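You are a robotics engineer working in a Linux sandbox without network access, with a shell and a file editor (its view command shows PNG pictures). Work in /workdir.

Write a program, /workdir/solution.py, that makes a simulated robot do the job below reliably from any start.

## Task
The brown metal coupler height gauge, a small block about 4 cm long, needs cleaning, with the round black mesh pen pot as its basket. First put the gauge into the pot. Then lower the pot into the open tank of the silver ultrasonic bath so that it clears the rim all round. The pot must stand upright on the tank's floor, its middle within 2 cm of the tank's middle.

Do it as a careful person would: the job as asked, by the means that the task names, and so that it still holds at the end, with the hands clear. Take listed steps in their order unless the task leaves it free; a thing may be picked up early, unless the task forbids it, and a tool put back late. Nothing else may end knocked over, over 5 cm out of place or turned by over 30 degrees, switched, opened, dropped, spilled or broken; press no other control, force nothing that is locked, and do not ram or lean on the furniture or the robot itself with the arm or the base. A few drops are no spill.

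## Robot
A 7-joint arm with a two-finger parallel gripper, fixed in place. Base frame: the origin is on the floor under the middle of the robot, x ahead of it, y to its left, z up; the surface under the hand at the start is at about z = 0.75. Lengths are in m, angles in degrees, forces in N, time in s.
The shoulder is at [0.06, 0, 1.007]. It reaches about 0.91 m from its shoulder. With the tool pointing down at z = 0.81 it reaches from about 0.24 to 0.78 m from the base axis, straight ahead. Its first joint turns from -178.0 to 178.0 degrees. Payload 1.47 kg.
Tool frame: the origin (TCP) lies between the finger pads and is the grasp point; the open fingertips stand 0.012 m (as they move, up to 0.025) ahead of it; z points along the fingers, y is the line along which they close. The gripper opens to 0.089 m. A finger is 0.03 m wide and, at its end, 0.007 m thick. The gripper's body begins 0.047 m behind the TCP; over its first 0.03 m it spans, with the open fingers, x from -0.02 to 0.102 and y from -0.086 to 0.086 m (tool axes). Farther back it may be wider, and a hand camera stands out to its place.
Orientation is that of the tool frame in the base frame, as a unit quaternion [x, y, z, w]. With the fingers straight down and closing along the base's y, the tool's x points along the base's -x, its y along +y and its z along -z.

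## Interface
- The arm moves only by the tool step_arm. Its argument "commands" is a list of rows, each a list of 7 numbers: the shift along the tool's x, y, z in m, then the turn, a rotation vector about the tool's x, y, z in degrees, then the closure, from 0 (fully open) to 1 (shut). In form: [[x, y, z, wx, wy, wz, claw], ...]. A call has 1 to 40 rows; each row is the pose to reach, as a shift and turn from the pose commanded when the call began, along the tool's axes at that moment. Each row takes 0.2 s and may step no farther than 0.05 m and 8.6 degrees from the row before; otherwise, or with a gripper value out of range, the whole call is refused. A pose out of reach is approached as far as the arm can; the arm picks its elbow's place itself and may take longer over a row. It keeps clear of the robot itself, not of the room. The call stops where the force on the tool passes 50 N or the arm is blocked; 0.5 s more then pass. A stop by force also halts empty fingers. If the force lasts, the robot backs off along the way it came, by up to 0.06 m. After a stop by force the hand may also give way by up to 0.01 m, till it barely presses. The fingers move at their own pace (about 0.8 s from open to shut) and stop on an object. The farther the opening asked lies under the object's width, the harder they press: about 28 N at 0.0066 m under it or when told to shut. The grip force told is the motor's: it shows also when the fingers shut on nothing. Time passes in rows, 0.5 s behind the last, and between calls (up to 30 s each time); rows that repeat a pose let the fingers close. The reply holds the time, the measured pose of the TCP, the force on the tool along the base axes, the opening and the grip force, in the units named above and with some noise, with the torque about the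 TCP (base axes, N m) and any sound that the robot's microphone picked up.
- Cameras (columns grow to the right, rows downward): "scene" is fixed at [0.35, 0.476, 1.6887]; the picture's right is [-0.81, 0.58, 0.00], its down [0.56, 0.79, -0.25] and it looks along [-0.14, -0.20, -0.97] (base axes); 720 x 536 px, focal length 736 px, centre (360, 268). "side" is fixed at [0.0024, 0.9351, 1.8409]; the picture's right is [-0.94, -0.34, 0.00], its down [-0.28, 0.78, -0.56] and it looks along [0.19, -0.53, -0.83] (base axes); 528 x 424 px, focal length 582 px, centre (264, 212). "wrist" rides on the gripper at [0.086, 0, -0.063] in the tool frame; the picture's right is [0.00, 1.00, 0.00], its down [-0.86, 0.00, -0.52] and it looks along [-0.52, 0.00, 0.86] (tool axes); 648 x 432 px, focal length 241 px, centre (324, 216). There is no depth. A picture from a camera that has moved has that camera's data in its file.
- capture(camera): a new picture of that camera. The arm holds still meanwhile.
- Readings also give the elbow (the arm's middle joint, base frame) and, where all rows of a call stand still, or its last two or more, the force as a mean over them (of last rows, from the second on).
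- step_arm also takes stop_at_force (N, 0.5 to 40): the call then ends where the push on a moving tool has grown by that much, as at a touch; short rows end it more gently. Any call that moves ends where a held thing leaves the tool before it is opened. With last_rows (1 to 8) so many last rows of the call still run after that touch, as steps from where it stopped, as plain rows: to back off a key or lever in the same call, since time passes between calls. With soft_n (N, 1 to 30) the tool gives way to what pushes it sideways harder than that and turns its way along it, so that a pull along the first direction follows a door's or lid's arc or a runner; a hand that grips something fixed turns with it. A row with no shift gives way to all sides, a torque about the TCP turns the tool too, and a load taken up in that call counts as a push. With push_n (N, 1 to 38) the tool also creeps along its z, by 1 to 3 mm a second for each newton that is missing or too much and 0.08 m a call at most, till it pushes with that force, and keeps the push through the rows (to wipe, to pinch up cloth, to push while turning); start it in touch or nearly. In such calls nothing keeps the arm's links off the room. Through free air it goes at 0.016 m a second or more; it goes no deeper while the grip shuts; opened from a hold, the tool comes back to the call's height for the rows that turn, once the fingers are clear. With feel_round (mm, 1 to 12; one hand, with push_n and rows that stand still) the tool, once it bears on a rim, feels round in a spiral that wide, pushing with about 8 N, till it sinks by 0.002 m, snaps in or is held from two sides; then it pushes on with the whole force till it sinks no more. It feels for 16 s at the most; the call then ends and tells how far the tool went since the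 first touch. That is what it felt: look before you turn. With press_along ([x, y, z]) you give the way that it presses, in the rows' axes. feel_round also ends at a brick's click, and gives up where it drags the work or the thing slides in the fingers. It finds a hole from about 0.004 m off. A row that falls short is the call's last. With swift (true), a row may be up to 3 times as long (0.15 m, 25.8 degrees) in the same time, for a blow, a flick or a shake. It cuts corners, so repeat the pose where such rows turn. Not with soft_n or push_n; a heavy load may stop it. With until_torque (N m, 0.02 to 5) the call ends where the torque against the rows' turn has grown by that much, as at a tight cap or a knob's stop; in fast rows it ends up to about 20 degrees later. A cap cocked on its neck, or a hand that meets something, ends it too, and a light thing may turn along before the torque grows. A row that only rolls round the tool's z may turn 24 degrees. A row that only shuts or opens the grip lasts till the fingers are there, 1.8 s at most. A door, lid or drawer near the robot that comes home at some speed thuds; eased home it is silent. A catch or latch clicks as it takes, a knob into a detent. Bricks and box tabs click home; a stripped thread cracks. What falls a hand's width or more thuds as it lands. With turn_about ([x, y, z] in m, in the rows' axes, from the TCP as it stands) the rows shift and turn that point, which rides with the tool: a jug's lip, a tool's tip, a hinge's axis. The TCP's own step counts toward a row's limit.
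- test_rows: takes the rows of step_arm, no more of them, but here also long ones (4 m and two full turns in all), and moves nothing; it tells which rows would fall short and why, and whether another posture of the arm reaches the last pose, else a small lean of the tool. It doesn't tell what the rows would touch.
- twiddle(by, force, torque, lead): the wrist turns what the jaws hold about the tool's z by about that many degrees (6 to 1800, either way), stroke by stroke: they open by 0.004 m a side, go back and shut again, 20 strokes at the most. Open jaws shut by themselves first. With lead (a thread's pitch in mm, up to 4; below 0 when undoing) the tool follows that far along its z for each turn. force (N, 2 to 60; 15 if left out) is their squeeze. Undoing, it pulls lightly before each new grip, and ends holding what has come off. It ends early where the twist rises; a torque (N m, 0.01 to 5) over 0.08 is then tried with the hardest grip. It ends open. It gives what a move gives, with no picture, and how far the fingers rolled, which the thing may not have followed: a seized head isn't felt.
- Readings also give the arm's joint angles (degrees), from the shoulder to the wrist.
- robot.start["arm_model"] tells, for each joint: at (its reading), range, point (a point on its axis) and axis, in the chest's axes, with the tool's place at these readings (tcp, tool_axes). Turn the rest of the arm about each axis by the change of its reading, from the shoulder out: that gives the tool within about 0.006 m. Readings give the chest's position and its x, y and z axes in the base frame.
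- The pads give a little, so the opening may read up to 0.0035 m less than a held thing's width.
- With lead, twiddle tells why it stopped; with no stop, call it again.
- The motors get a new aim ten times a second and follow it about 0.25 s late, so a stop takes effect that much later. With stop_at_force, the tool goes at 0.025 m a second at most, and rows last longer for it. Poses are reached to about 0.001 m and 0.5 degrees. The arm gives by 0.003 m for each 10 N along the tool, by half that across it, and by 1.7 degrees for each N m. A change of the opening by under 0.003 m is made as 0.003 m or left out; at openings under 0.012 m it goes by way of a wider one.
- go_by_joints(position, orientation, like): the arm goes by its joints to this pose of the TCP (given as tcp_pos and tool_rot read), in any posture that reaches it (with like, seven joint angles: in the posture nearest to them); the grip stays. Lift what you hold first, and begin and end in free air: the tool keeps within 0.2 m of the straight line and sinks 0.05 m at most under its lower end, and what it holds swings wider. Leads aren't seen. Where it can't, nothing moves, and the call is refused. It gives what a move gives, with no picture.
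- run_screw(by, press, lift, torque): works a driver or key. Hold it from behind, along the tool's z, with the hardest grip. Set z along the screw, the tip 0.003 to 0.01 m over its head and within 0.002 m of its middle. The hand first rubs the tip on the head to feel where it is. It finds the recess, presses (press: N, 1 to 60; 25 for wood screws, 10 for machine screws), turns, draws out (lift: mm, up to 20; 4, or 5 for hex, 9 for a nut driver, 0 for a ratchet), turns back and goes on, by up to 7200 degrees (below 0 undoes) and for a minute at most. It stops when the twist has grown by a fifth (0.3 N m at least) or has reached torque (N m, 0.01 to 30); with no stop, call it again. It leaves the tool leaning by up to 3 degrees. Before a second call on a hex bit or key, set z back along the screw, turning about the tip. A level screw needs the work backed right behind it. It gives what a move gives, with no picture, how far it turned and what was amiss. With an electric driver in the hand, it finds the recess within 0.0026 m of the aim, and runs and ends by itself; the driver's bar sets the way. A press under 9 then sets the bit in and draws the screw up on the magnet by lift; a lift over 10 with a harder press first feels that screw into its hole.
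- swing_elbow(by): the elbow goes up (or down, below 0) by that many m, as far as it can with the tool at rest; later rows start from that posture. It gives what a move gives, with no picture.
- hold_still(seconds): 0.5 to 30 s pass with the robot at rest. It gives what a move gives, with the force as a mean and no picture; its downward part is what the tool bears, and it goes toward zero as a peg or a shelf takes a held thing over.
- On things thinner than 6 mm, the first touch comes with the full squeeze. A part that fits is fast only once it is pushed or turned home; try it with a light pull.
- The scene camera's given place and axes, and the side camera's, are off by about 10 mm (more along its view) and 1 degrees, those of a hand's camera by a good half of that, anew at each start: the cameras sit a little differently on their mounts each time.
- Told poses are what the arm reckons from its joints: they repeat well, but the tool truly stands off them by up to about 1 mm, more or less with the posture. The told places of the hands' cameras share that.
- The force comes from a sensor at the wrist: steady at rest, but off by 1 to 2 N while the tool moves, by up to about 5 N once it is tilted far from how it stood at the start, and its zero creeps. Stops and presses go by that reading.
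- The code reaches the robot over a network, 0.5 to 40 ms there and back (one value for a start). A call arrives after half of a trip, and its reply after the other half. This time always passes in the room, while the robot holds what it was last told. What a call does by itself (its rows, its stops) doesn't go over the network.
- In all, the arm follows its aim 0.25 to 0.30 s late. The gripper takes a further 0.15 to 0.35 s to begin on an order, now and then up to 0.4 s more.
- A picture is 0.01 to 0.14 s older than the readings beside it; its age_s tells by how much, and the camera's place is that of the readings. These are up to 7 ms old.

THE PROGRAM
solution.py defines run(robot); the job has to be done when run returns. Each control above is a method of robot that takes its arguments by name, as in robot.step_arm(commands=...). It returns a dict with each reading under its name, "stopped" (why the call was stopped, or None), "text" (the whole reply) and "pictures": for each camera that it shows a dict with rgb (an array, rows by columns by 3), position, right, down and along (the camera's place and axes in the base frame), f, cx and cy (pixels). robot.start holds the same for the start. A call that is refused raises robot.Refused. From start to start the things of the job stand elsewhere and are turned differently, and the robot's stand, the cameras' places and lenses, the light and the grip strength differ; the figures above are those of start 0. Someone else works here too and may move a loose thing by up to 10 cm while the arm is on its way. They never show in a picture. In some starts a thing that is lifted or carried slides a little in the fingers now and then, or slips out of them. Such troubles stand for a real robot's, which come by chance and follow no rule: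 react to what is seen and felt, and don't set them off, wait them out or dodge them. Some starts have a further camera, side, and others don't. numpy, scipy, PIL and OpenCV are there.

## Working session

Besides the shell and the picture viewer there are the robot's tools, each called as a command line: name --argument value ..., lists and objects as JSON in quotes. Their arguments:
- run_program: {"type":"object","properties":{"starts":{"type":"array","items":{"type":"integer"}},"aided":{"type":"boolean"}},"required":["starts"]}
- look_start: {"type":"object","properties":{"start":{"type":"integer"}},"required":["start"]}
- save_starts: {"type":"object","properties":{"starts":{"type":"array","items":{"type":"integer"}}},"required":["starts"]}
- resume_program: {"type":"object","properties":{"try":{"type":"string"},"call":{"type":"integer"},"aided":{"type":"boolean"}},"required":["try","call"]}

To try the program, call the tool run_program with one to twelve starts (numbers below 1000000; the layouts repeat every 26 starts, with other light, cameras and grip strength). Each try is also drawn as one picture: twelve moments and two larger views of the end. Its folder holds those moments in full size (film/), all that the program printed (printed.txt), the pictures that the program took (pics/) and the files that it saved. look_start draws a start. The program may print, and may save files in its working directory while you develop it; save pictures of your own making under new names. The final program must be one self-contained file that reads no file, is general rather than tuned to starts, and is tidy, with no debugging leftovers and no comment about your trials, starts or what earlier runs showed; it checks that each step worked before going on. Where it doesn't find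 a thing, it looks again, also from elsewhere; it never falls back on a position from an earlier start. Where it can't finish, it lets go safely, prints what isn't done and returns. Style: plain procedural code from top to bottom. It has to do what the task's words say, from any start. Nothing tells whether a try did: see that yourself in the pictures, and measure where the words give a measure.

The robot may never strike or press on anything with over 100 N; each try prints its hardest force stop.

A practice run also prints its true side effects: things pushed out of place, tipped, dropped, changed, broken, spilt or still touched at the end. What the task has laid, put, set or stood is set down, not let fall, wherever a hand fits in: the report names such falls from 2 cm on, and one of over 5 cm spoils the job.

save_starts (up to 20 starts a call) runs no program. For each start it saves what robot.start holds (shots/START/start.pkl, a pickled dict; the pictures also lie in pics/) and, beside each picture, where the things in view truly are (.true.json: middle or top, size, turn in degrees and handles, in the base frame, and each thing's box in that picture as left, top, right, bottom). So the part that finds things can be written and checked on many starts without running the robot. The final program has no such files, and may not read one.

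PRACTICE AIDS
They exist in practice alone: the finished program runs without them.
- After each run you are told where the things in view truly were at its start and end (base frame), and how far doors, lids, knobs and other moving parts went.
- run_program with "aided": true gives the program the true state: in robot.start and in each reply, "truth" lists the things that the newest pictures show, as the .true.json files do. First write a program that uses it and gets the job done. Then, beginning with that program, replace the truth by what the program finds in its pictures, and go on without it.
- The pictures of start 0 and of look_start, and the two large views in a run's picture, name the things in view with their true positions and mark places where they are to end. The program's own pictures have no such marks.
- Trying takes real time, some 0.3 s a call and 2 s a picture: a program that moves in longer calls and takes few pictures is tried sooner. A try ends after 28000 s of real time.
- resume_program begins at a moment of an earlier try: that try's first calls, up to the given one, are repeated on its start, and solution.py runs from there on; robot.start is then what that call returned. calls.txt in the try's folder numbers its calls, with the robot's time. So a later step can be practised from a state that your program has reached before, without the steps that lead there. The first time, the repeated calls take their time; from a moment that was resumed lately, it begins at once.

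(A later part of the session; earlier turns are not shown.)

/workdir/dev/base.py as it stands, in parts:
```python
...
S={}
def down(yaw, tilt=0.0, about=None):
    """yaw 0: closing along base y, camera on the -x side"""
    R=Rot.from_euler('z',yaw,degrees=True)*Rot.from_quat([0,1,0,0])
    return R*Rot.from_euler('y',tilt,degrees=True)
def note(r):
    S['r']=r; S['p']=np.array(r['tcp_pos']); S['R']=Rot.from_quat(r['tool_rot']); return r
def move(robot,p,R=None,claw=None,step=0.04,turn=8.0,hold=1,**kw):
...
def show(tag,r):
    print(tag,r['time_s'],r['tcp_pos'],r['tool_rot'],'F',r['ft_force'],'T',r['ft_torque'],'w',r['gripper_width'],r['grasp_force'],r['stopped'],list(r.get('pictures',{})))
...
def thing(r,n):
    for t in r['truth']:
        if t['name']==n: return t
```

```bash
cd /workdir; ls runs/003_start0 runs/003_start0/*/; grep -E "^(m|c[0-9.]+|probe|up) " runs/003_start0/printed.txt | cut -c1-170; sed -n 2,40p runs/003_start0/printed.txt | cut -c1-400; cat runs/003_start0/calls.txt | cut -c1-200 | head -20
```

```text
runs/003_start0:
a.pkl
b.pkl
c.pkl
calls.txt
d.pkl
e.pkl
f.pkl
film
film.png
pics
pr0.55.pkl
pr0.65.pkl
pr0.7.pkl
pr0.75.pkl
pr0.85.pkl
pr1.pkl
printed.txt
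solution.py

runs/003_start0/film/:
00_0s.png
01_6s.png
02_11s.png
03_11s.png
04_18s.png
05_26s.png
06_33s.png
07_41s.png
08_49s.png
09_49s.png
10_58s.png
11_59s.png

runs/003_start0/pics/:
000_scene.json
000_scene.png
000_side.json
000_side.png
000_wrist.json
000_wrist.png
002_wrist.json
002_wrist.png
004_wrist.json
004_wrist.png
006_wrist.json
006_wrist.png
009_wrist.json
009_wrist.png
011_wrist.json
011_wrist.png
013_wrist.json
013_wrist.png
019_side.json
019_side.png
024_side.json
024_side.png
029_side.json
029_side.png
034_side.json
034_side.png
039_side.json
039_side.png
044_side.json
044_side.png
m 3.4 [0.2416, 0.53, 0.9003] [0.0, 1.0, 0.0, 0.0] F [0.0, 0.3, 0.1] T [-0.03, 0.0, 0.0] w 0.0887 0.0 None []
m 4.7 [0.241, 0.5298, 0.8302] [0.0, 1.0, 0.0, 0.0] F [0.0, 0.2, 0.3] T [-0.02, 0.0, 0.0] w 0.0887 0.0 None []
m 5.7 [0.2409, 0.5302, 0.8] [0.0, 1.0, -0.001, 0.001] F [-0.3, 0.2, 0.4] T [-0.02, -0.04, 0.0] w 0.0448 0.1 None []
m 8.1 [0.2413, 0.5302, 0.8003] [-0.517, 0.856, 0.001, -0.001] F [-0.2, 0.1, 0.2] T [-0.01, -0.04, 0.0] w 0.0448 0.0 None []
m 9.1 [0.2408, 0.5299, 0.7847] [-0.513, 0.858, 0.002, 0.0] F [-0.1, 0.1, 0.2] T [-0.01, -0.01, 0.01] w 0.0448 0.0 None []
m 11.5 [0.2404, 0.5298, 0.9506] [0.001, 1.0, -0.001, 0.002] F [0.0, 0.1, 0.1] T [-0.02, 0.01, 0.01] w 0.0448 0.0 None []
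c0.55 13.8 [0.2205, 0.3933, 0.8791] [0.001, 1.0, -0.001, 0.002] F [-0.1, 0.1, 0.3] T [-0.01, -0.01, 0.0] w 0.0395 0.1 None []
probe 18.2 [0.2197, 0.394, 0.8318] [-0.001, 1.0, 0.002, 0.001] F [0.3, 0.1, 0.5] T [0.02, 0.01, 0.0] w 0.0395 0.1 stopped in row 19: the force on the tool changed by as m
up 19.4 [0.2203, 0.392, 0.8797] [-0.001, 1.0, -0.002, -0.002] F [-0.1, -0.1, 0.3] T [0.02, -0.01, 0.01] w 0.0395 0.0 None []
c0.65 21.1 [0.2201, 0.3934, 0.8796] [-0.001, 1.0, -0.002, -0.002] F [0.0, -0.1, 0.2] T [0.01, 0.0, 0.0] w 0.0308 0.1 None []
probe 25.7 [0.2199, 0.3936, 0.8271] [-0.001, 1.0, 0.002, 0.0] F [0.1, -0.4, 0.7] T [0.03, 0.0, 0.0] w 0.0308 0.0 stopped in row 20: the force on the tool changed by as mu
up 26.9 [0.2208, 0.3924, 0.8801] [0.003, 1.0, 0.0, 0.0] F [0.0, 0.1, 0.3] T [-0.02, 0.0, 0.0] w 0.0308 0.1 None []
c0.7 28.7 [0.2198, 0.3929, 0.8799] [-0.002, 1.0, 0.0, 0.0] F [0.0, 0.1, 0.1] T [-0.01, 0.0, 0.0] w 0.0268 0.1 None []
probe 33.2 [0.2194, 0.3934, 0.8252] [-0.002, 1.0, 0.0, -0.001] F [-0.1, 0.2, 0.6] T [-0.04, -0.04, 0.0] w 0.0268 0.0 stopped in row 20: the force on the tool changed by a
up 34.4 [0.2203, 0.3928, 0.8809] [0.003, 1.0, 0.001, 0.0] F [-0.2, 0.1, 0.3] T [-0.02, -0.03, 0.0] w 0.0268 0.0 None []
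c0.75 36.2 [0.2197, 0.3933, 0.8795] [-0.001, 1.0, -0.002, 0.004] F [0.1, 0.1, 0.0] T [-0.02, 0.02, 0.0] w 0.0217 0.0 None []
probe 41.1 [0.2201, 0.3942, 0.8227] [-0.001, 1.0, 0.001, 0.0] F [0.0, -0.3, 0.7] T [0.02, 0.0, 0.01] w 0.0217 0.1 stopped in row 22: the force on the tool changed by as m
up 42.3 [0.2197, 0.3915, 0.8792] [-0.001, 1.0, 0.001, 0.0] F [0.0, -0.1, 0.2] T [0.01, -0.01, 0.0] w 0.0217 0.1 None []
c0.85 44.0 [0.2201, 0.3938, 0.8801] [-0.001, 1.0, 0.001, 0.0] F [-0.1, -0.1, 0.3] T [0.02, -0.02, 0.0] w 0.0137 0.0 None []
probe 49.3 [0.2195, 0.3932, 0.8187] [0.001, 1.0, -0.001, -0.002] F [-0.1, -0.7, 1.5] T [0.03, 0.0, 0.01] w 0.0137 0.1 stopped in row 24: the force on the tool changed by 
up 50.5 [0.2199, 0.3924, 0.8795] [0.001, 1.0, -0.002, -0.002] F [-0.2, 0.1, 0.1] T [-0.01, -0.03, 0.0] w 0.0137 0.1 None []
c1 52.3 [0.2204, 0.3934, 0.8797] [0.001, 1.0, -0.001, 0.004] F [-0.2, 0.2, 0.2] T [-0.02, -0.04, 0.0] w 0.0 23.0 None []
probe 57.7 [0.2201, 0.3935, 0.8154] [0.001, 1.0, 0.001, 0.001] F [-0.4, -0.1, 0.7] T [0.0, -0.06, -0.01] w 0.0 23.1 stopped in row 24: the force on the tool changed by as
up 58.9 [0.2197, 0.3922, 0.8807] [0.001, 1.0, 0.002, 0.001] F [-0.2, 0.2, 0.3] T [-0.03, -0.04, 0.0] w 0.0 22.8 None []
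time_s: 1.8
tcp_pos: [0.2403, 0.5301, 1.0594]
tool_rot: [0.0, 1.0, 0.0, 0.0]
ft_force: [-0.1, 0.0, 0.1]
ft_torque: [0.01, -0.02, 0.0]
gripper_width: 0.0887
grasp_force: 0.0
joint angles: [66.3, 16.8, 6.1, 80.5, -1.8, 82.8, -107.7]
elbow: [0.1092, 0.1253, 1.272]
joints allow a turn about the tool's z of: [290.0, -70.0]
chest position: [0.0001, 0.0001, 1.0071]
chest axes: [[1.0, 0.0, 0.0], [0.0, 1.0, 0.0], [0.0, 0.0, 1.0]]
dict_keys(['stopped', 'text', 'time_s', 'tcp_pos', 'tool_rot', 'ft_force', 'ft_torque', 'gripper_width', 'grasp_force', 'joint angles', 'elbow', "joints allow a turn about the tool's z of", 'chest position', 'chest axes', 'truth', 'pictures'])
taken
dict_keys(['stopped', 'text', 'taken', 'truth', 'pictures'])
m 3.4 [0.2416, 0.53, 0.9003] [0.0, 1.0, 0.0, 0.0] F [0.0, 0.3, 0.1] T [-0.03, 0.0, 0.0] w 0.0887 0.0 None []
m 4.7 [0.241, 0.5298, 0.8302] [0.0, 1.0, 0.0, 0.0] F [0.0, 0.2, 0.3] T [-0.02, 0.0, 0.0] w 0.0887 0.0 None []
m 5.7 [0.2409, 0.5302, 0.8] [0.0, 1.0, -0.001, 0.001] F [-0.3, 0.2, 0.4] T [-0.02, -0.04, 0.0] w 0.0448 0.1 None []
m 8.1 [0.2413, 0.5302, 0.8003] [-0.517, 0.856, 0.001, -0.001] F [-0.2, 0.1, 0.2] T [-0.01, -0.04, 0.0] w 0.0448 0.0 None []
m 9.1 [0.2408, 0.5299, 0.7847] [-0.513, 0.858, 0.002, 0.0] F [-0.1, 0.1, 0.2] T [-0.01, -0.01, 0.01] w 0.0448 0.0 None []
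m 11.5 [0.2404, 0.5298, 0.9506] [0.001, 1.0, -0.001, 0.002] F [0.0, 0.1, 0.1] T [-0.02, 0.01, 0.01] w 0.0448 0.0 None []
c0.55 13.8 [0.2205, 0.3933, 0.8791] [0.001, 1.0, -0.001, 0.002] F [-0.1, 0.1, 0.3] T [-0.01, -0.01, 0.0] w 0.0395 0.1 None []
probe 18.2 [0.2197, 0.394, 0.8318] [-0.001, 1.0, 0.002, 0.001] F [0.3, 0.1, 0.5] T [0.02, 0.01, 0.0] w 0.0395 0.1 stopped in row 19: the force on the tool changed by as much as was asked; the commanded pose now lies on the row's line, as far along as the tool got []
time_s: 18.2
tcp_pos: [0.2197, 0.394, 0.8318]
tool_rot: [-0.001, 1.0, 0.002, 0.001]
ft_force: [0.3, 0.1, 0.5]
ft_torque: [0.02, 0.01, 0.0]
gripper_width: 0.0395
grasp_force: 0.1
joint angles: [59.1, 3.9, 8.8, 137.2, -1.0, 38.7, -111.5]
elbow: [0.09, 0.0659, 1.2961]
joints allow a turn about the tool's z of: [290.0, -60.0]
chest position: [0.0001, -0.0, 1.0071]
chest axes: [[1.0, 0.0, 0.0], [0.0, 1.0, 0.0], [0.0, 0.0, 1.0]]
stopped in row 19: the force on the tool changed by as much as was asked; the commanded pose now lies on the row's line, as far along as the tool got
up 19.4 [0.2203, 0.392, 0.8797] [-0.001, 1.0, -0.002, -0.002] F [-0.1, -0.1, 0.3] T [0.02, -0.01, 0.01] w 0.0395 0.0 None []
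c0.65 21.1 [0.2201, 0.3934, 0.8796] [-0.001, 1.0, -0.002, -0.002] F [0.0, -0.1, 0.2] T [0.01, 0.0, 0.0] w 0.0308 0.1 None []
probe 25.7 [0.2199, 0.3936, 0.8271] [-0.001, 1.0, 0.002, 0.0] F [0.1, -0.4, 0.7] T [0.03, 0.0, 0.0] w 0.0308 0.0 stopped in row 20: the force on the tool changed by as much as was asked; the commanded pose now lies on the row's line, as far along as the tool got []
1 1.8 s step_arm
2 1.8 s capture
3 3.4 s step_arm
4 3.4 s capture
5 4.7 s step_arm
6 4.7 s capture
7 5.7 s step_arm
8 5.7 s capture
9 8.1 s step_arm
10 8.1 s capture
11 9.1 s step_arm
12 9.1 s capture
13 11.5 s step_arm
14 13.8 s step_arm
15 18.2 s step_arm
16 18.2 s capture
17 19.4 s step_arm
18 21.1 s step_arm
19 25.7 s step_arm
20 25.7 s capture
```

View /workdir/runs/003_start0/film.png

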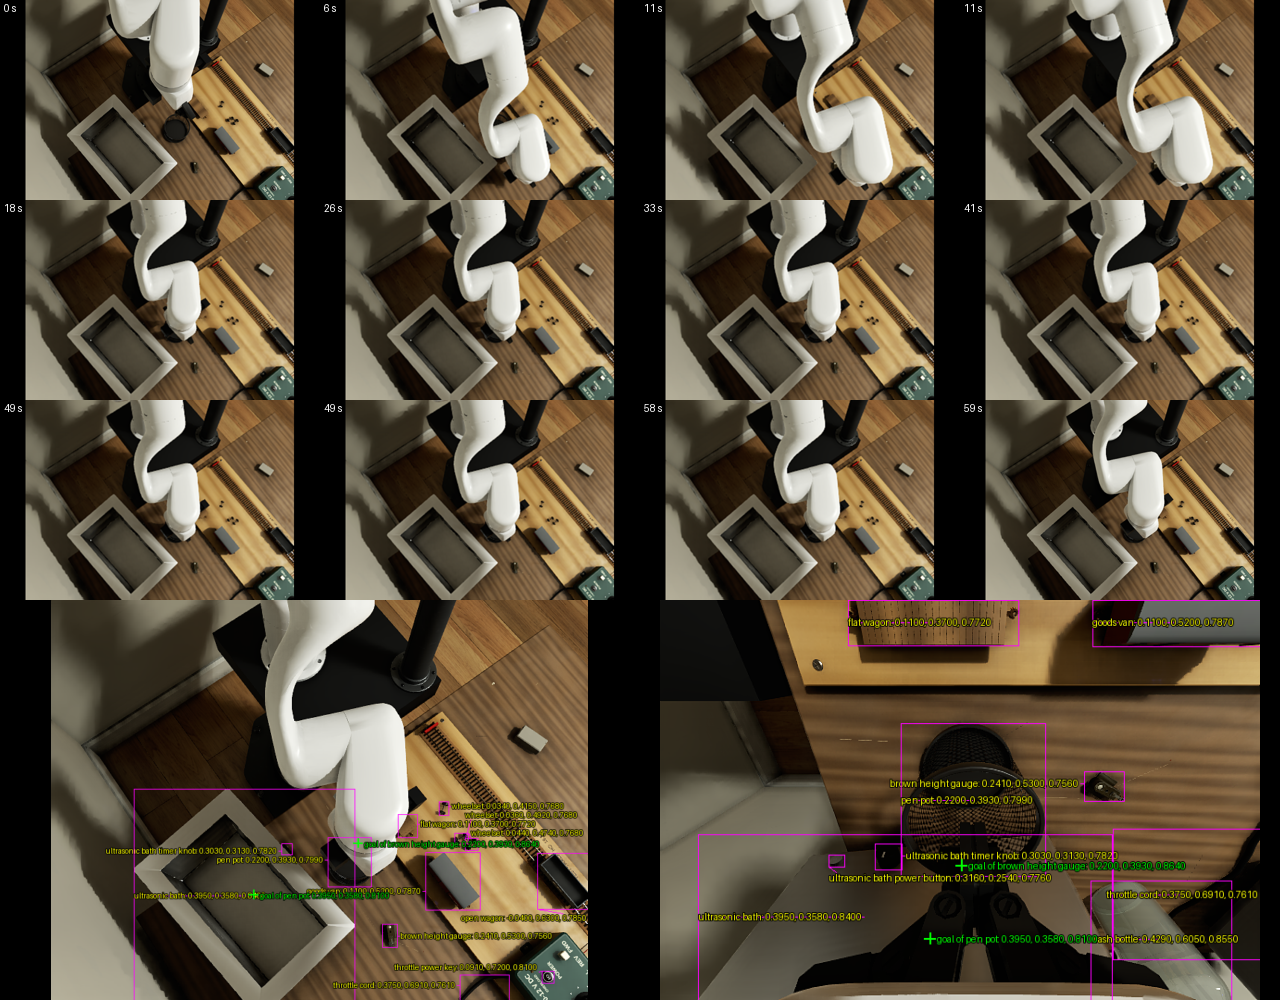

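```bash
cd /workdir; cat > cat.py <<'E'
import sys, cv2, numpy as np
out=sys.argv[1]; n=int(sys.argv[2]); sc=float(sys.argv[3])
ims=[cv2.imread(f) for f in sys.argv[4:]]
h=max(i.shape[0] for i in ims); w=max(i.shape[1] for i in ims)
ims=[cv2.copyMakeBorder(i,0,h-i.shape[0],0,w-i.shape[1],0) for i in ims]
for i,f in zip(ims,sys.argv[4:]): cv2.putText(i,f[-34:],(3,14),0,0.5,(0,255,0),1)
while len(ims)%n: ims.append(np.zeros_like(ims[0]))
m=np.vstack([np.hstack(ims[i:i+n]) for i in range(0,len(ims),n)])
cv2.imwrite(out,cv2.resize(m,None,fx=sc,fy=sc,interpolation=cv2.INTER_CUBIC if sc>1 else cv2.INTER_AREA))
E
python3 cat.py m1.png 3 1 runs/003_start0/pics/0{02,04,06,09,11,13}_wrist.png; python3 - <<'E'
import cv2,numpy as np
a=cv2.imread('/workdir/runs/003_start0/pics/013_wrist.png')[170:330,220:430]
b=cv2.imread('/workdir/runs/003_start0/pics/009_wrist.png')[140:300,220:430]
c=cv2.imread('/workdir/runs/003_start0/pics/034_side.png')[140:300,160:370]
d=cv2.imread('/workdir/runs/003_start0/pics/019_side.png')[140:300,160:370]
m=np.vstack([np.hstack([a,b]),np.hstack([c,d])])
m=(255*(m/255.)**0.6).astype(np.uint8)
cv2.imwrite('/workdir/m2.png',cv2.resize(m,None,fx=4,fy=4,interpolation=cv2.INTER_CUBIC))
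E
```

```text
(no output)
```

View /workdir/m1.png

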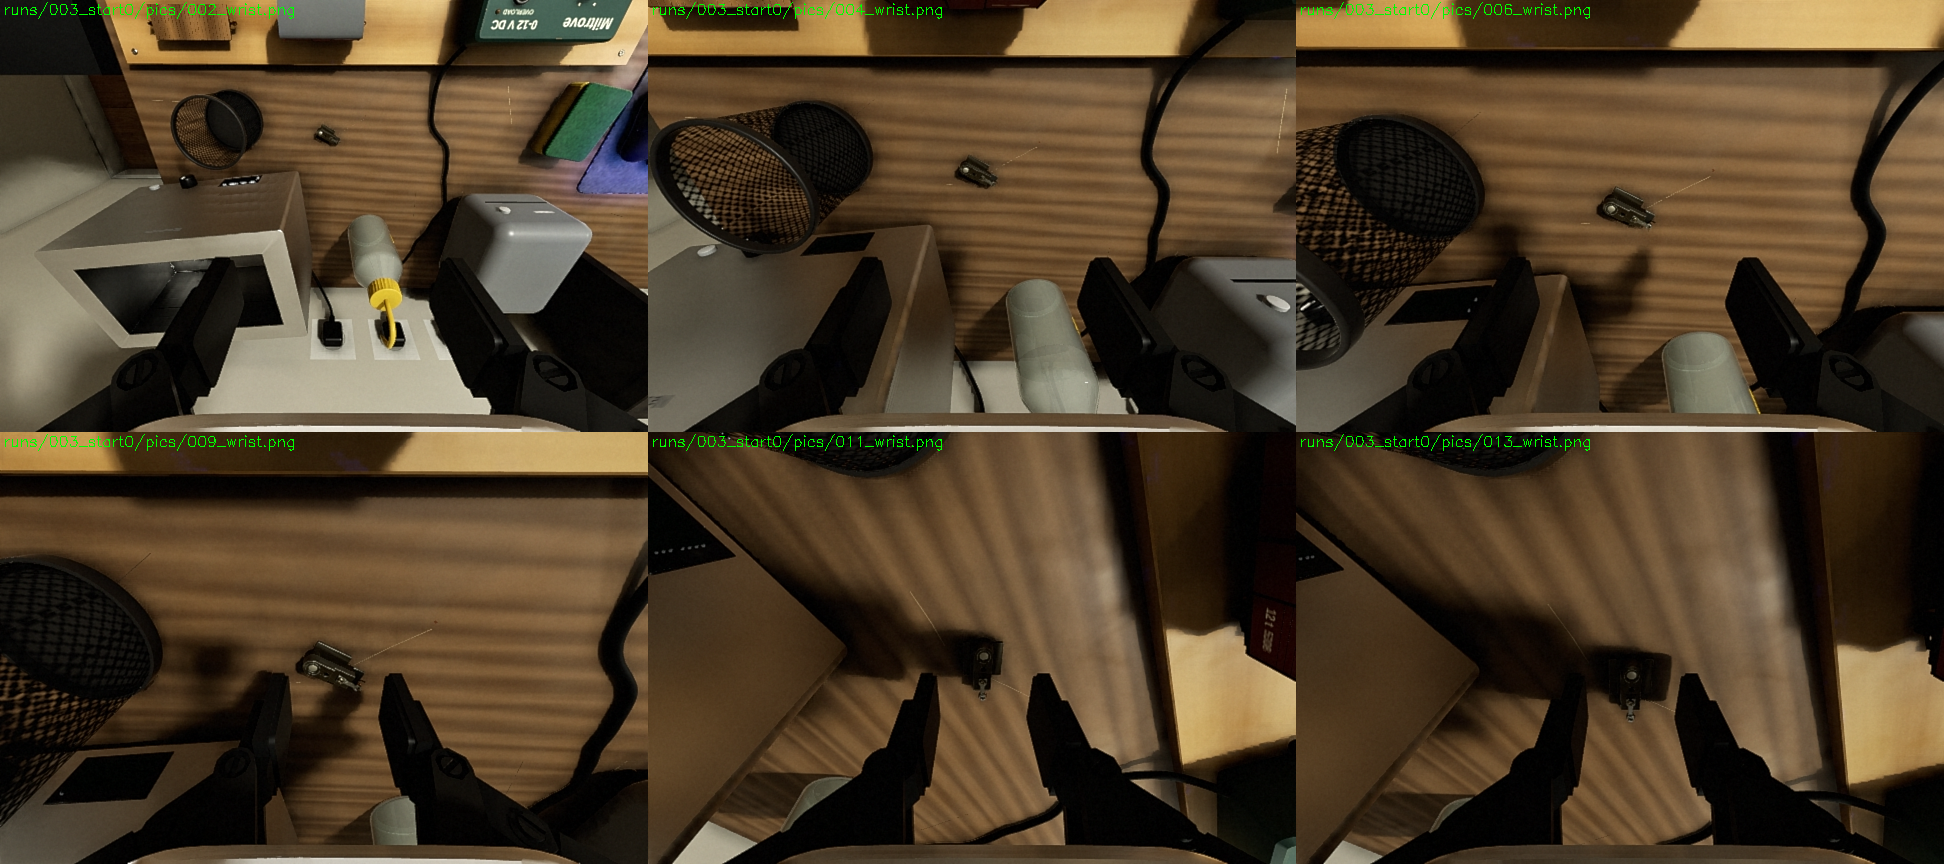

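View /workdir/m2.png

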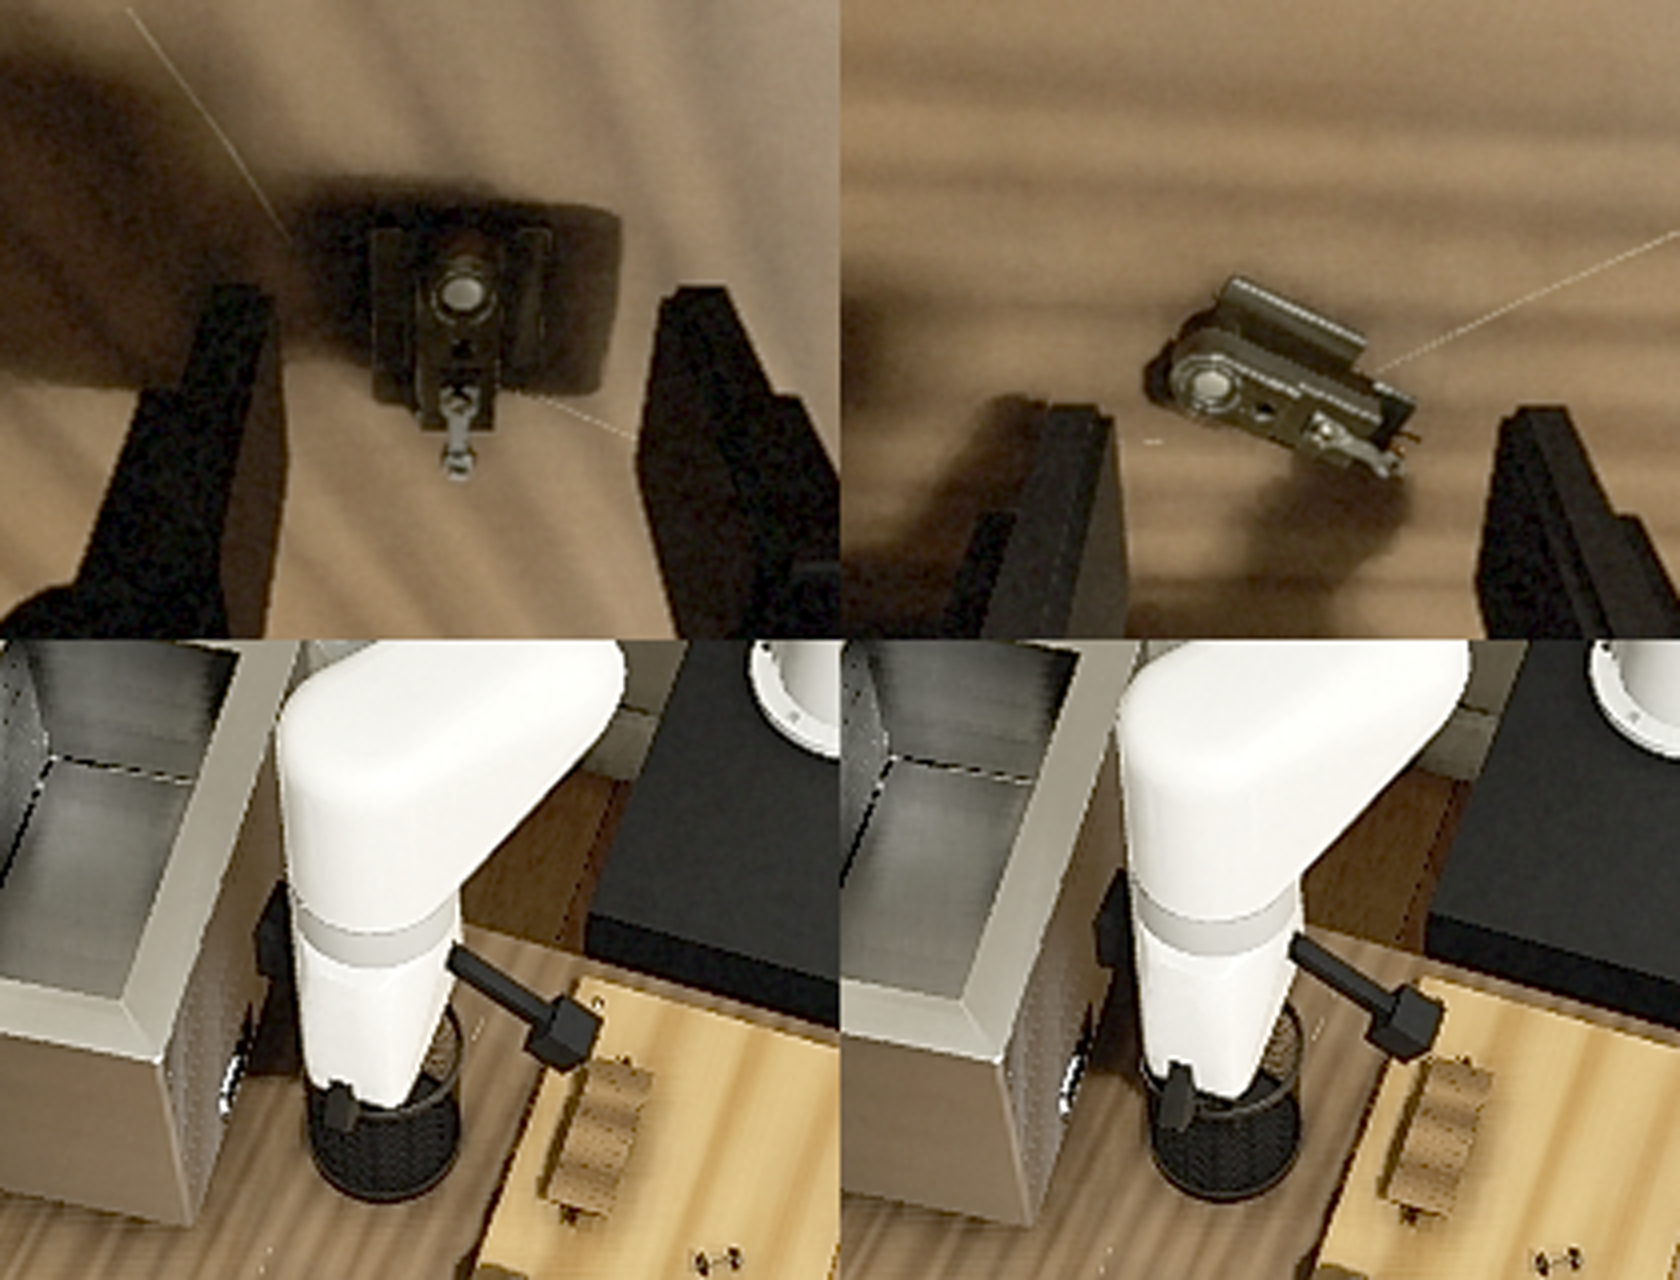

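```bash
cd /workdir; cat > dev/e2.py <<'E'
def cl(w): return float(np.clip(1-w/0.0887,0,1))
def tr(robot,tag):
    r=robot.capture(camera='wrist')
    print(tag,[ (t['name'],t['centre'],t.get('yaw'),t.get('tilt'),t.get('foot_top_z')) for t in r['truth'] if t['name'] in('brown height gauge','pen pot')])
    return r
def run(robot):
    note(robot.start); S['claw']=0
    g=np.array(thing(robot.start,'brown height gauge')['centre']); p=np.array(thing(robot.start,'pen pot')['centre'])
    b=np.array(thing(robot.start,'bath')['top'])
    g[:2]-=0.004*np.array([np.cos(np.radians(62)),np.sin(np.radians(62))])
    move(robot,[g[0],g[1],1.0],down(62),claw=cl(0.032))
    move(robot,[g[0],g[1],0.80],down(62))
    r=move(robot,[g[0],g[1],0.76],down(62),step=0.002,stop_at_force=3); show('table',r)
    for z in (0.786,0.784,0.782,0.780,0.778,0.7765,0.775):
        show('at',move(robot,[g[0],g[1],z],down(62),claw=cl(0.032),hold=3,step=0.005))
        show('shut',move(robot,[g[0],g[1],z],down(62),claw=1,hold=4))
        tr(robot,'  ')
        move(robot,[g[0],g[1],z],down(62),claw=cl(0.032),hold=4)
    z=0.779
    move(robot,[g[0],g[1],z],down(62),claw=cl(0.032),hold=3,step=0.005)
    show('shut',move(robot,[g[0],g[1],z],down(62),claw=1,hold=4))
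    show('lift',move(robot,[g[0],g[1],0.98],down(62))); tr(robot,'lifted')
    show('over',move(robot,[p[0],p[1],0.98],down(0)))
    show('over',move(robot,[p[0],p[1],0.89],down(0))); tr(robot,'over')
    show('in',move(robot,[p[0],p[1],0.824],down(0),step=0.01)); tr(robot,'in')
    w=S['r']['gripper_width']
    r=move(robot,[p[0],p[1],0.824],down(0),claw=cl(w+0.008),hold=5); show('rel',r); print(r['text']); tr(robot,'released')
    show('up',move(robot,[p[0],p[1],0.89],down(0))); tr(robot,'up')
    show('up',move(robot,[p[0],p[1],0.89],down(0),claw=0,hold=5)); tr(robot,'up')
    show('dn',move(robot,[p[0],p[1],0.836],down(0),step=0.005,stop_at_force=4)); tr(robot,'round')
    show('shut',move(robot,[p[0],p[1],0.836],down(0),claw=1,hold=5)); tr(robot,'round')
    show('lift',move(robot,[p[0],p[1],1.06],down(0),step=0.02,hold=4)); tr(robot,'lift')
    show('over',move(robot,[b[0],b[1],1.06],down(6),step=0.02,hold=4)); tr(robot,'over')
    show('in',move(robot,[b[0],b[1],0.915],down(6),step=0.015,hold=4)); tr(robot,'in')
    show('in',move(robot,[b[0],b[1],0.885],down(6),step=0.002,stop_at_force=3)); tr(robot,'in')
    show('open',move(robot,S['p'],claw=0,hold=5)); tr(robot,'in')
    show('up',move(robot,[b[0],b[1],1.06],down(6),step=0.015)); tr(robot,'end')
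E
cat dev/base.py dev/e2.py > solution.py
```

```text
(no output)
```

run_program --starts '[0]' --aided true

```text
start 0: the program ran to its end; ended at 78 s after 62 calls; force stops 0; side effects: none; picture: runs/004_start0/film.png
truly, at the start (base frame, m): brown height gauge middle [0.241, 0.53, 0.756], turned 62.0 degrees; pen pot middle [0.22, 0.393, 0.799], turned -4.0 degrees; bath top [0.395, 0.358, 0.81], turned -84.0 degrees; ultrasonic bath middle [0.395, 0.358, 0.84], turned -84.0 degrees; ultrasonic bath timer knob middle [0.303, 0.314, 0.782], turned to 0.0 degrees (shut 0.0, open 270.0); flat wagon middle [0.11, 0.37, 0.772], turned -90.0 degrees; ultrasonic bath power button middle [0.316, 0.254, 0.776], slid to -0.0 (shut 0.0, open 0.002); goods van middle [0.11, 0.52, 0.787], turned -90.0 degrees; wheelset middle [0.034, 0.415, 0.768], turned -59.0 degrees; wheelset middle [0.044, 0.474, 0.768], turned -102.0 degrees; wheelset middle [0.036, 0.492, 0.768], turned -86.0 degrees; wash bottle middle [0.429, 0.605, 0.855], turned 180.0 degrees; ultrasonic bath cord middle [0.525, 0.507, 0.779]; ultrasonic bath plug middle [0.577, 0.54, 0.86], turned -90.0 degrees
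truly, at the end (base frame, m): brown height gauge middle [0.21, 0.594, 0.756], turned 48.0 degrees; pen pot middle [0.395, 0.358, 0.859], turned 3.0 degrees; bath top [0.395, 0.358, 0.81], turned -84.0 degrees; ultrasonic bath middle [0.395, 0.358, 0.84], turned -84.0 degrees; ultrasonic bath timer knob middle [0.303, 0.314, 0.782], turned to 0.0 degrees (shut 0.0, open 270.0); ultrasonic bath plug middle [0.577, 0.54, 0.86], turned -90.0 degrees; ultrasonic bath cord middle [0.525, 0.507, 0.779]; wash bottle middle [0.429, 0.605, 0.855], turned 180.0 degrees; throttle plug middle [0.577, 0.65, 0.86], turned -90.0 degrees; flat wagon middle [0.11, 0.37, 0.772], turned -90.0 degrees; goods van middle [0.11, 0.52, 0.787], turned -90.0 degrees; throttle cord middle [0.375, 0.691, 0.761]
truly, parts that move: ultrasonic bath timer knob turns from 0 (shut) to 270 (open) degrees: 0 at the start, 0 to 0 on the way, 0 at the end; ultrasonic bath power button slides from 0 (shut) to 2 (open) mm: -0 at the start, -0 to -0 on the way, -0 at the end; throttle power key slides from 0 (shut) to 2 (open) mm: -0 at the start, -0 to -0 on the way, -0 at the end; label printer power button slides from 0 (shut) to 2 (open) mm: -0 at the start, -0 to -0 on the way, -0 at the end; direction slider slides from 0 (shut) to 18 (open) mm: 18 at the start, 18 to 18 on the way, 18 at the end; goods van axle turns from 0 (shut) to 360 (open) degrees: -0 at the start, -0 to -0 on the way, -0 at the end; goods van axle turns from 0 (shut) to 360 (open) degrees: -0 at the start, -0 to -0 on the way, -0 at the end; goods van axle turns from 0 (shut) to 360 (open) degrees: -0 at the start, -0 to -0 on the way, -0 at the end
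99], -4.0, 0, [0.75, 0.848])]
up 55.1 [0.2202, 0.3932, 0.8902] [0.0, 1.0, -0.002, 0.003] F [0.2, -0.1, 0.2] T [0.01, 0.02, 0.0] w 0.0887 0.0 None []
up [('brown height gauge', [0.21, 0.594, 0.756], 48.0, 0, [0.75, 0.763]), ('pen pot', [0.22, 0.393, 0.799], -4.0, 0, [0.75, 0.848])]
dn 58.1 [0.2197, 0.3934, 0.8361] [0.0, 1.0, 0.0, -0.001] F [-0.3, 0.1, 0.2] T [-0.01, -0.05, 0.0] w 0.0887 0.0 None []
round [('brown height gauge', [0.21, 0.594, 0.756], 48.0, 0, [0.75, 0.763]), ('pen pot', [0.22, 0.393, 0.799], -4.0, 0, [0.75, 0.848])]
shut 59.9 [0.221, 0.3928, 0.8364] [0.0, 1.0, 0.0, -0.001] F [-0.3, -0.2, 2.9] T [-0.06, -0.01, 0.0] w 0.0796 27.8 None []
round [('brown height gauge', [0.21, 0.594, 0.756], 48.0, 0, [0.75, 0.763]), ('pen pot', [0.22, 0.393, 0.799], -4.0, 0, [0.75, 0.848])]
lift 63.6 [0.2185, 0.3927, 1.0594] [0.0, 1.0, 0.0, -0.001] F [-0.1, 0.3, -0.9] T [-0.04, -0.01, 0.0] w 0.0796 28.0 None []
lift [('brown height gauge', [0.21, 0.594, 0.756], 48.0, 0, [0.75, 0.763]), ('pen pot', [0.218, 0.393, 1.022], -4.0, 0, [0.973, 1.071])]
over 66.8 [0.3953, 0.3584, 1.061] [-0.051, 0.999, -0.001, 0.002] F [0.0, 0.1, -1.0] T [-0.01, 0.0, 0.0] w 0.0796 27.7 None []
over [('brown height gauge', [0.21, 0.594, 0.756], 48.0, 0, [0.75, 0.763]), ('pen pot', [0.395, 0.358, 1.023], 2.0, 0, [0.974, 1.073])]
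in 70.2 [0.3951, 0.358, 0.915] [-0.051, 0.999, -0.001, 0.002] F [-0.1, 0.2, -0.8] T [-0.03, -0.01, 0.0] w 0.0796 28.5 None []
in [('brown height gauge', [0.21, 0.594, 0.756], 48.0, 0, [0.75, 0.763]), ('pen pot', [0.394, 0.358, 0.878], 2.0, 0, [0.828, 0.927])]
in 73.3 [0.3952, 0.3581, 0.8965] [-0.056, 0.998, 0.001, -0.001] F [-0.2, 0.1, 0.5] T [-0.06, -0.07, 0.0] w 0.0796 27.2 stopped in row 12: the force on the tool changed by as much as was asked; the commanded pose now lies on the row's line, as far along as the tool got []
in [('brown height gauge', [0.21, 0.594, 0.756], 48.0, 0, [0.75, 0.763]), ('pen pot', [0.395, 0.358, 0.859], 3.0, 0, [0.81, 0.908])]
open 75.5 [0.3952, 0.3581, 0.8965] [-0.056, 0.998, 0.001, -0.001] F [-0.1, -0.1, 0.2] T [0.02, -0.01, 0.0] w 0.0887 0.0 None []
in [('brown height gauge', [0.21, 0.594, 0.756], 48.0, 0, [0.75, 0.763]), ('pen pot', [0.395, 0.358, 0.859], 3.0, 0, [0.81, 0.908])]
up 78.4 [0.3949, 0.3576, 1.0603] [-0.051, 0.999, 0.003, 0.0] F [-0.1, 0.2, 0.1] T [-0.02, -0.01, 0.0] w 0.0887 0.0 None []
end [('brown height gauge', [0.21, 0.594, 0.756], 48.0, 0, [0.75, 0.763]), ('pen pot', [0.395, 0.358, 0.859], 3.0, 0, [0.81, 0.908])]
```

```bash
cd /workdir; cut -c1-200 runs/004_start0/printed.txt | head -60; ls runs/004_start0/pics | grep png | tr '\n' ' '
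```

```text
table 7.6 [0.2396, 0.5273, 0.7748] [-0.514, 0.858, 0.001, 0.002] F [-0.2, -0.1, 0.6] T [-0.01, -0.01, 0.0] w 0.0319 0.0 stopped in row 15: the force on the tool changed by as much as was asked; the co
at 9.4 [0.239, 0.526, 0.7858] [-0.518, 0.855, 0.0, -0.002] F [0.0, 0.1, 0.1] T [-0.01, 0.0, 0.0] w 0.0319 0.0 None []
shut 10.9 [0.2393, 0.5269, 0.7866] [-0.514, 0.858, 0.001, 0.002] F [-0.2, -0.1, 0.0] T [0.01, -0.03, 0.0] w 0.0 22.5 None []
   [('brown height gauge', [0.21, 0.594, 0.756], 48.0, 0, [0.75, 0.763]), ('pen pot', [0.22, 0.393, 0.799], -4.0, 0, [0.75, 0.848])]
at 13.9 [0.2396, 0.5269, 0.7836] [-0.514, 0.858, 0.0, -0.002] F [0.0, 0.0, 0.3] T [0.01, 0.0, 0.0] w 0.0319 0.0 None []
shut 15.4 [0.239, 0.5269, 0.7847] [-0.519, 0.855, -0.003, 0.004] F [-0.2, 0.0, 0.1] T [0.01, -0.03, 0.0] w 0.0 22.4 None []
   [('brown height gauge', [0.21, 0.594, 0.756], 48.0, 0, [0.75, 0.763]), ('pen pot', [0.22, 0.393, 0.799], -4.0, 0, [0.75, 0.848])]
at 18.4 [0.24, 0.5262, 0.7816] [-0.515, 0.857, -0.001, -0.003] F [-0.1, 0.0, 0.2] T [0.0, -0.01, 0.01] w 0.0319 0.0 None []
shut 19.9 [0.2393, 0.5266, 0.7825] [-0.515, 0.857, 0.001, 0.002] F [-0.1, -0.1, 0.2] T [0.02, -0.02, 0.01] w 0.0 22.4 None []
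   [('brown height gauge', [0.21, 0.594, 0.756], 48.0, 0, [0.75, 0.763]), ('pen pot', [0.22, 0.393, 0.799], -4.0, 0, [0.75, 0.848])]
at 22.9 [0.2393, 0.5267, 0.7803] [-0.514, 0.858, 0.0, 0.0] F [-0.2, 0.1, 0.4] T [-0.01, -0.02, 0.01] w 0.0319 0.2 None []
shut 24.4 [0.2389, 0.526, 0.7793] [-0.514, 0.858, 0.0, 0.0] F [-0.3, 0.3, 0.5] T [-0.05, -0.04, 0.0] w 0.0 22.9 None []
   [('brown height gauge', [0.21, 0.594, 0.756], 48.0, 0, [0.75, 0.763]), ('pen pot', [0.22, 0.393, 0.799], -4.0, 0, [0.75, 0.848])]
at 27.4 [0.2391, 0.5261, 0.7785] [-0.514, 0.858, 0.0, 0.0] F [0.0, 0.1, 0.1] T [-0.01, -0.01, 0.0] w 0.0319 0.0 None []
shut 28.9 [0.2396, 0.5267, 0.7775] [-0.514, 0.858, 0.0, 0.0] F [0.0, 0.1, 0.3] T [-0.01, 0.01, 0.0] w 0.0 23.1 None []
   [('brown height gauge', [0.21, 0.594, 0.756], 48.0, 0, [0.75, 0.763]), ('pen pot', [0.22, 0.393, 0.799], -4.0, 0, [0.75, 0.848])]
at 31.9 [0.2395, 0.5268, 0.7773] [-0.514, 0.858, 0.0, 0.0] F [-0.1, 0.2, 0.3] T [-0.03, -0.02, 0.0] w 0.0319 0.1 None []
shut 33.5 [0.239, 0.5258, 0.7765] [-0.514, 0.858, 0.0, 0.0] F [-0.1, 0.0, 0.2] T [0.0, -0.01, 0.0] w 0.0 23.0 None []
   [('brown height gauge', [0.21, 0.594, 0.756], 48.0, 0, [0.75, 0.763]), ('pen pot', [0.22, 0.393, 0.799], -4.0, 0, [0.75, 0.848])]
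at 36.4 [0.239, 0.526, 0.7756] [-0.517, 0.856, 0.0, 0.0] F [-0.1, -0.1, 0.3] T [0.01, -0.01, 0.0] w 0.0319 0.0 None []
shut 38.0 [0.2389, 0.5274, 0.7744] [-0.513, 0.858, 0.0, 0.0] F [0.0, 0.1, 0.5] T [0.01, -0.05, 0.0] w 0.0 22.7 None []
   [('brown height gauge', [0.21, 0.594, 0.756], 48.0, 0, [0.75, 0.763]), ('pen pot', [0.22, 0.393, 0.799], -4.0, 0, [0.75, 0.848])]
shut 42.5 [0.2392, 0.526, 0.7791] [-0.513, 0.858, 0.0, 0.0] F [0.0, 0.1, 0.0] T [-0.01, -0.01, 0.0] w 0.0 22.5 None []
lift 44.4 [0.2394, 0.5263, 0.9799] [-0.517, 0.856, 0.0, -0.001] F [-0.2, 0.0, 0.0] T [0.01, -0.03, 0.0] w 0.0 22.9 None []
lifted [('brown height gauge', [0.21, 0.594, 0.756], 48.0, 0, [0.75, 0.763]), ('pen pot', [0.22, 0.393, 0.799], -4.0, 0, [0.75, 0.848])]
over 46.8 [0.2194, 0.3932, 0.9799] [0.001, 1.0, 0.003, -0.001] F [-0.3, 0.1, 0.4] T [-0.01, -0.04, 0.0] w 0.0 22.6 None []
over 48.1 [0.2206, 0.3924, 0.89] [0.001, 1.0, -0.003, 0.001] F [-0.2, 0.0, 0.3] T [0.0, -0.04, 0.0] w 0.0 22.5 None []
over [('brown height gauge', [0.21, 0.594, 0.756], 48.0, 0, [0.75, 0.763]), ('pen pot', [0.22, 0.393, 0.799], -4.0, 0, [0.75, 0.848])]
in 50.3 [0.2197, 0.3931, 0.824] [0.001, 1.0, -0.003, 0.0] F [0.0, 0.1, 0.0] T [-0.01, 0.0, 0.0] w 0.0 22.7 None []
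in [('brown height gauge', [0.21, 0.594, 0.756], 48.0, 0, [0.75, 0.763]), ('pen pot', [0.22, 0.393, 0.799], -4.0, 0, [0.75, 0.848])]
rel 52.1 [0.2197, 0.3929, 0.8239] [-0.004, 1.0, 0.003, -0.001] F [0.0, 0.2, 0.0] T [-0.03, 0.0, 0.0] w 0.008 0.0 None []
time_s: 52.1
tcp_pos: [0.2197, 0.3929, 0.8239]
tool_rot: [-0.004, 1.0, 0.003, -0.001]
ft_force: [0.0, 0.2, 0.0]
mean force: [-0.05, 0.16, 0.12]
ft_torque: [-0.03, 0.0, 0.0]
gripper_width: 0.008
grasp_force: 0.0
joint angles: [61.8, 4.8, 5.9, 137.7, -0.5, 37.2, -112.3]
elbow: [0.0909, 0.07, 1.2949]
joints allow a turn about the tool's z of: [290.0, -60.0]
chest position: [0.0001, -0.0, 1.0071]
chest axes: [[1.0, 0.0, 0.0], [0.0, 1.0, 0.0], [0.0, 0.0, 1.0]]
released [('brown height gauge', [0.21, 0.594, 0.756], 48.0, 0, [0.75, 0.763]), ('pen pot', [0.22, 0.393, 0.799], -4.0, 0, [0.75, 0.848])]
up 53.3 [0.2202, 0.3932, 0.8902] [0.001, 1.0, 0.002, -0.002] F [-0.2, 0.1, 0.0] T [-0.01, -0.03, 0.0] w 0.008 0.0 None []
up [('brown height gauge', [0.21, 0.594, 0.756], 48.0, 0, [0.75, 0.763]), ('pen pot', [0.22, 0.393, 0.799], -4.0, 0, [0.75, 0.848])]
up 55.1 [0.2202, 0.3932, 0.8902] [0.0, 1.0, -0.002, 0.003] F [0.2, -0.1, 0.2] T [0.01, 0.02, 0.0] w 0.0887 0.0 None []
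up [('brown height gauge', [0.21, 0.594, 0.756], 48.0, 0, [0.75, 0.763]), ('pen pot', [0.22, 0.393, 0.799], -4.0, 0, [0.75, 0.848])]
dn 58.1 [0.2197, 0.3934, 0.8361] [0.0, 1.0, 0.0, -0.001] F [-0.3, 0.1, 0.2] T [-0.01, -0.05, 0.0] w 0.0887 0.0 None []
round [('brown height gauge', [0.21, 0.594, 0.756], 48.0, 0, [0.75, 0.763]), ('pen pot', [0.22, 0.393, 0.799], -4.0, 0, [0.75, 0.848])]
shut 59.9 [0.221, 0.3928, 0.8364] [0.0, 1.0, 0.0, -0.001] F [-0.3, -0.2, 2.9] T [-0.06, -0.01, 0.0] w 0.0796 27.8 None []
round [('brown height gauge', [0.21, 0.594, 0.756], 48.0, 0, [0.75, 0.763]), ('pen pot', [0.22, 0.393, 0.799], -4.0, 0, [0.75, 0.848])]
lift 63.6 [0.2185, 0.3927, 1.0594] [0.0, 1.0, 0.0, -0.001] F [-0.1, 0.3, -0.9] T [-0.04, -0.01, 0.0] w 0.0796 28.0 None []
lift [('brown height gauge', [0.21, 0.594, 0.756], 48.0, 0, [0.75, 0.763]), ('pen pot', [0.218, 0.393, 1.022], -4.0, 0, [0.973, 1.071])]
over 66.8 [0.3953, 0.3584, 1.061] [-0.051, 0.999, -0.001, 0.002] F [0.0, 0.1, -1.0] T [-0.01, 0.0, 0.0] w 0.0796 27.7 None []
over [('brown height gauge', [0.21, 0.594, 0.756], 48.0, 0, [0.75, 0.763]), ('pen pot', [0.395, 0.358, 1.023], 2.0, 0, [0.974, 1.073])]
in 70.2 [0.3951, 0.358, 0.915] [-0.051, 0.999, -0.001, 0.002] F [-0.1, 0.2, -0.8] T [-0.03, -0.01, 0.0] w 0.0796 28.5 None []
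in [('brown height gauge', [0.21, 0.594, 0.756], 48.0, 0, [0.75, 0.763]), ('pen pot', [0.394, 0.358, 0.878], 2.0, 0, [0.828, 0.927])]
in 73.3 [0.3952, 0.3581, 0.8965] [-0.056, 0.998, 0.001, -0.001] F [-0.2, 0.1, 0.5] T [-0.06, -0.07, 0.0] w 0.0796 27.2 stopped in row 12: the force on the tool changed by as much as was asked; the com
000_scene.png 000_side.png 000_wrist.png 007_wrist.png 012_wrist.png 017_wrist.png 021_wrist.png 026_wrist.png 031_wrist.png 036_wrist.png 042_wrist.png 045_wrist.png 048_wrist.png 050_wrist.png 052_wrist.png 054_wrist.png 057_wrist.png 059_wrist.png 062_wrist.png 064_wrist.png 067_wrist.png 069_wrist.png 072_wrist.png 074_wrist.png 
```

```bash
cd /workdir; cat > dev/e3.py <<'E'
def cl(w): return float(np.clip(1-w/0.0887,0,1))
def tr(robot,tag):
    r=robot.capture(camera='wrist')
    print(tag,[ (t['name'][:5],t['centre'],t.get('yaw'),t.get('tilt'),t.get('foot_top_z')) for t in r['truth'] if t['name'] in('brown height gauge','pen pot')])
    return r
def show(tag,r):
    print(tag,r['time_s'],r['tcp_pos'],'F',r['ft_force'],'w',r['gripper_width'],r['grasp_force'],(r['stopped'] or '')[:60])
def run(robot):
    note(robot.start); S['claw']=0
    r=robot.start
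    for z in (1.0,0.87,0.87,0.81):
        t=thing(r,'brown height gauge'); g=np.array(t['centre']); Y=t['yaw']
        g[:2]-=0.004*np.array([np.cos(np.radians(Y)),np.sin(np.radians(Y))])
        move(robot,[g[0],g[1],z],down(Y),claw=cl(0.032)); r=tr(robot,'z%g'%z)
    p=np.array(thing(r,'pen pot')['centre'])
    for z in (0.787,0.785,0.783,0.781,0.779,0.777,0.7755):
        show('at',move(robot,[g[0],g[1],z],down(Y),claw=cl(0.032),hold=3,step=0.005))
        show('shut',move(robot,[g[0],g[1],z],down(Y),claw=1,hold=4))
        tr(robot,'  ')
        move(robot,[g[0],g[1],z],down(Y),claw=cl(0.032),hold=4)
    z=0.780
    move(robot,[g[0],g[1],z],down(Y),claw=cl(0.032),hold=3,step=0.005)
    show('shut',move(robot,[g[0],g[1],z],down(Y),claw=1,hold=4))
    show('lift',move(robot,[g[0],g[1],0.98],down(Y))); tr(robot,'lifted')
    show('over',move(robot,[p[0],p[1],0.98],down(0)))
    show('over',move(robot,[p[0],p[1],0.89],down(0))); tr(robot,'over')
    show('in',move(robot,[p[0],p[1],0.83],down(0),step=0.01)); tr(robot,'in')
    w=S['r']['gripper_width']
    r=move(robot,[p[0],p[1],0.83],down(0),claw=cl(w+0.008),hold=5); show('rel',r); print(r['text']); tr(robot,'released')
    show('up',move(robot,[p[0],p[1],0.89],down(0))); tr(robot,'up')
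    show('up',move(robot,[p[0],p[1],0.89],down(0),claw=0,hold=5)); tr(robot,'up')
    show('up',move(robot,[p[0]+0.06,p[1],0.95],down(0),claw=0,hold=5)); tr(robot,'up')
E
cat dev/base.py dev/e3.py > solution.py
```

```text
(no output)
```

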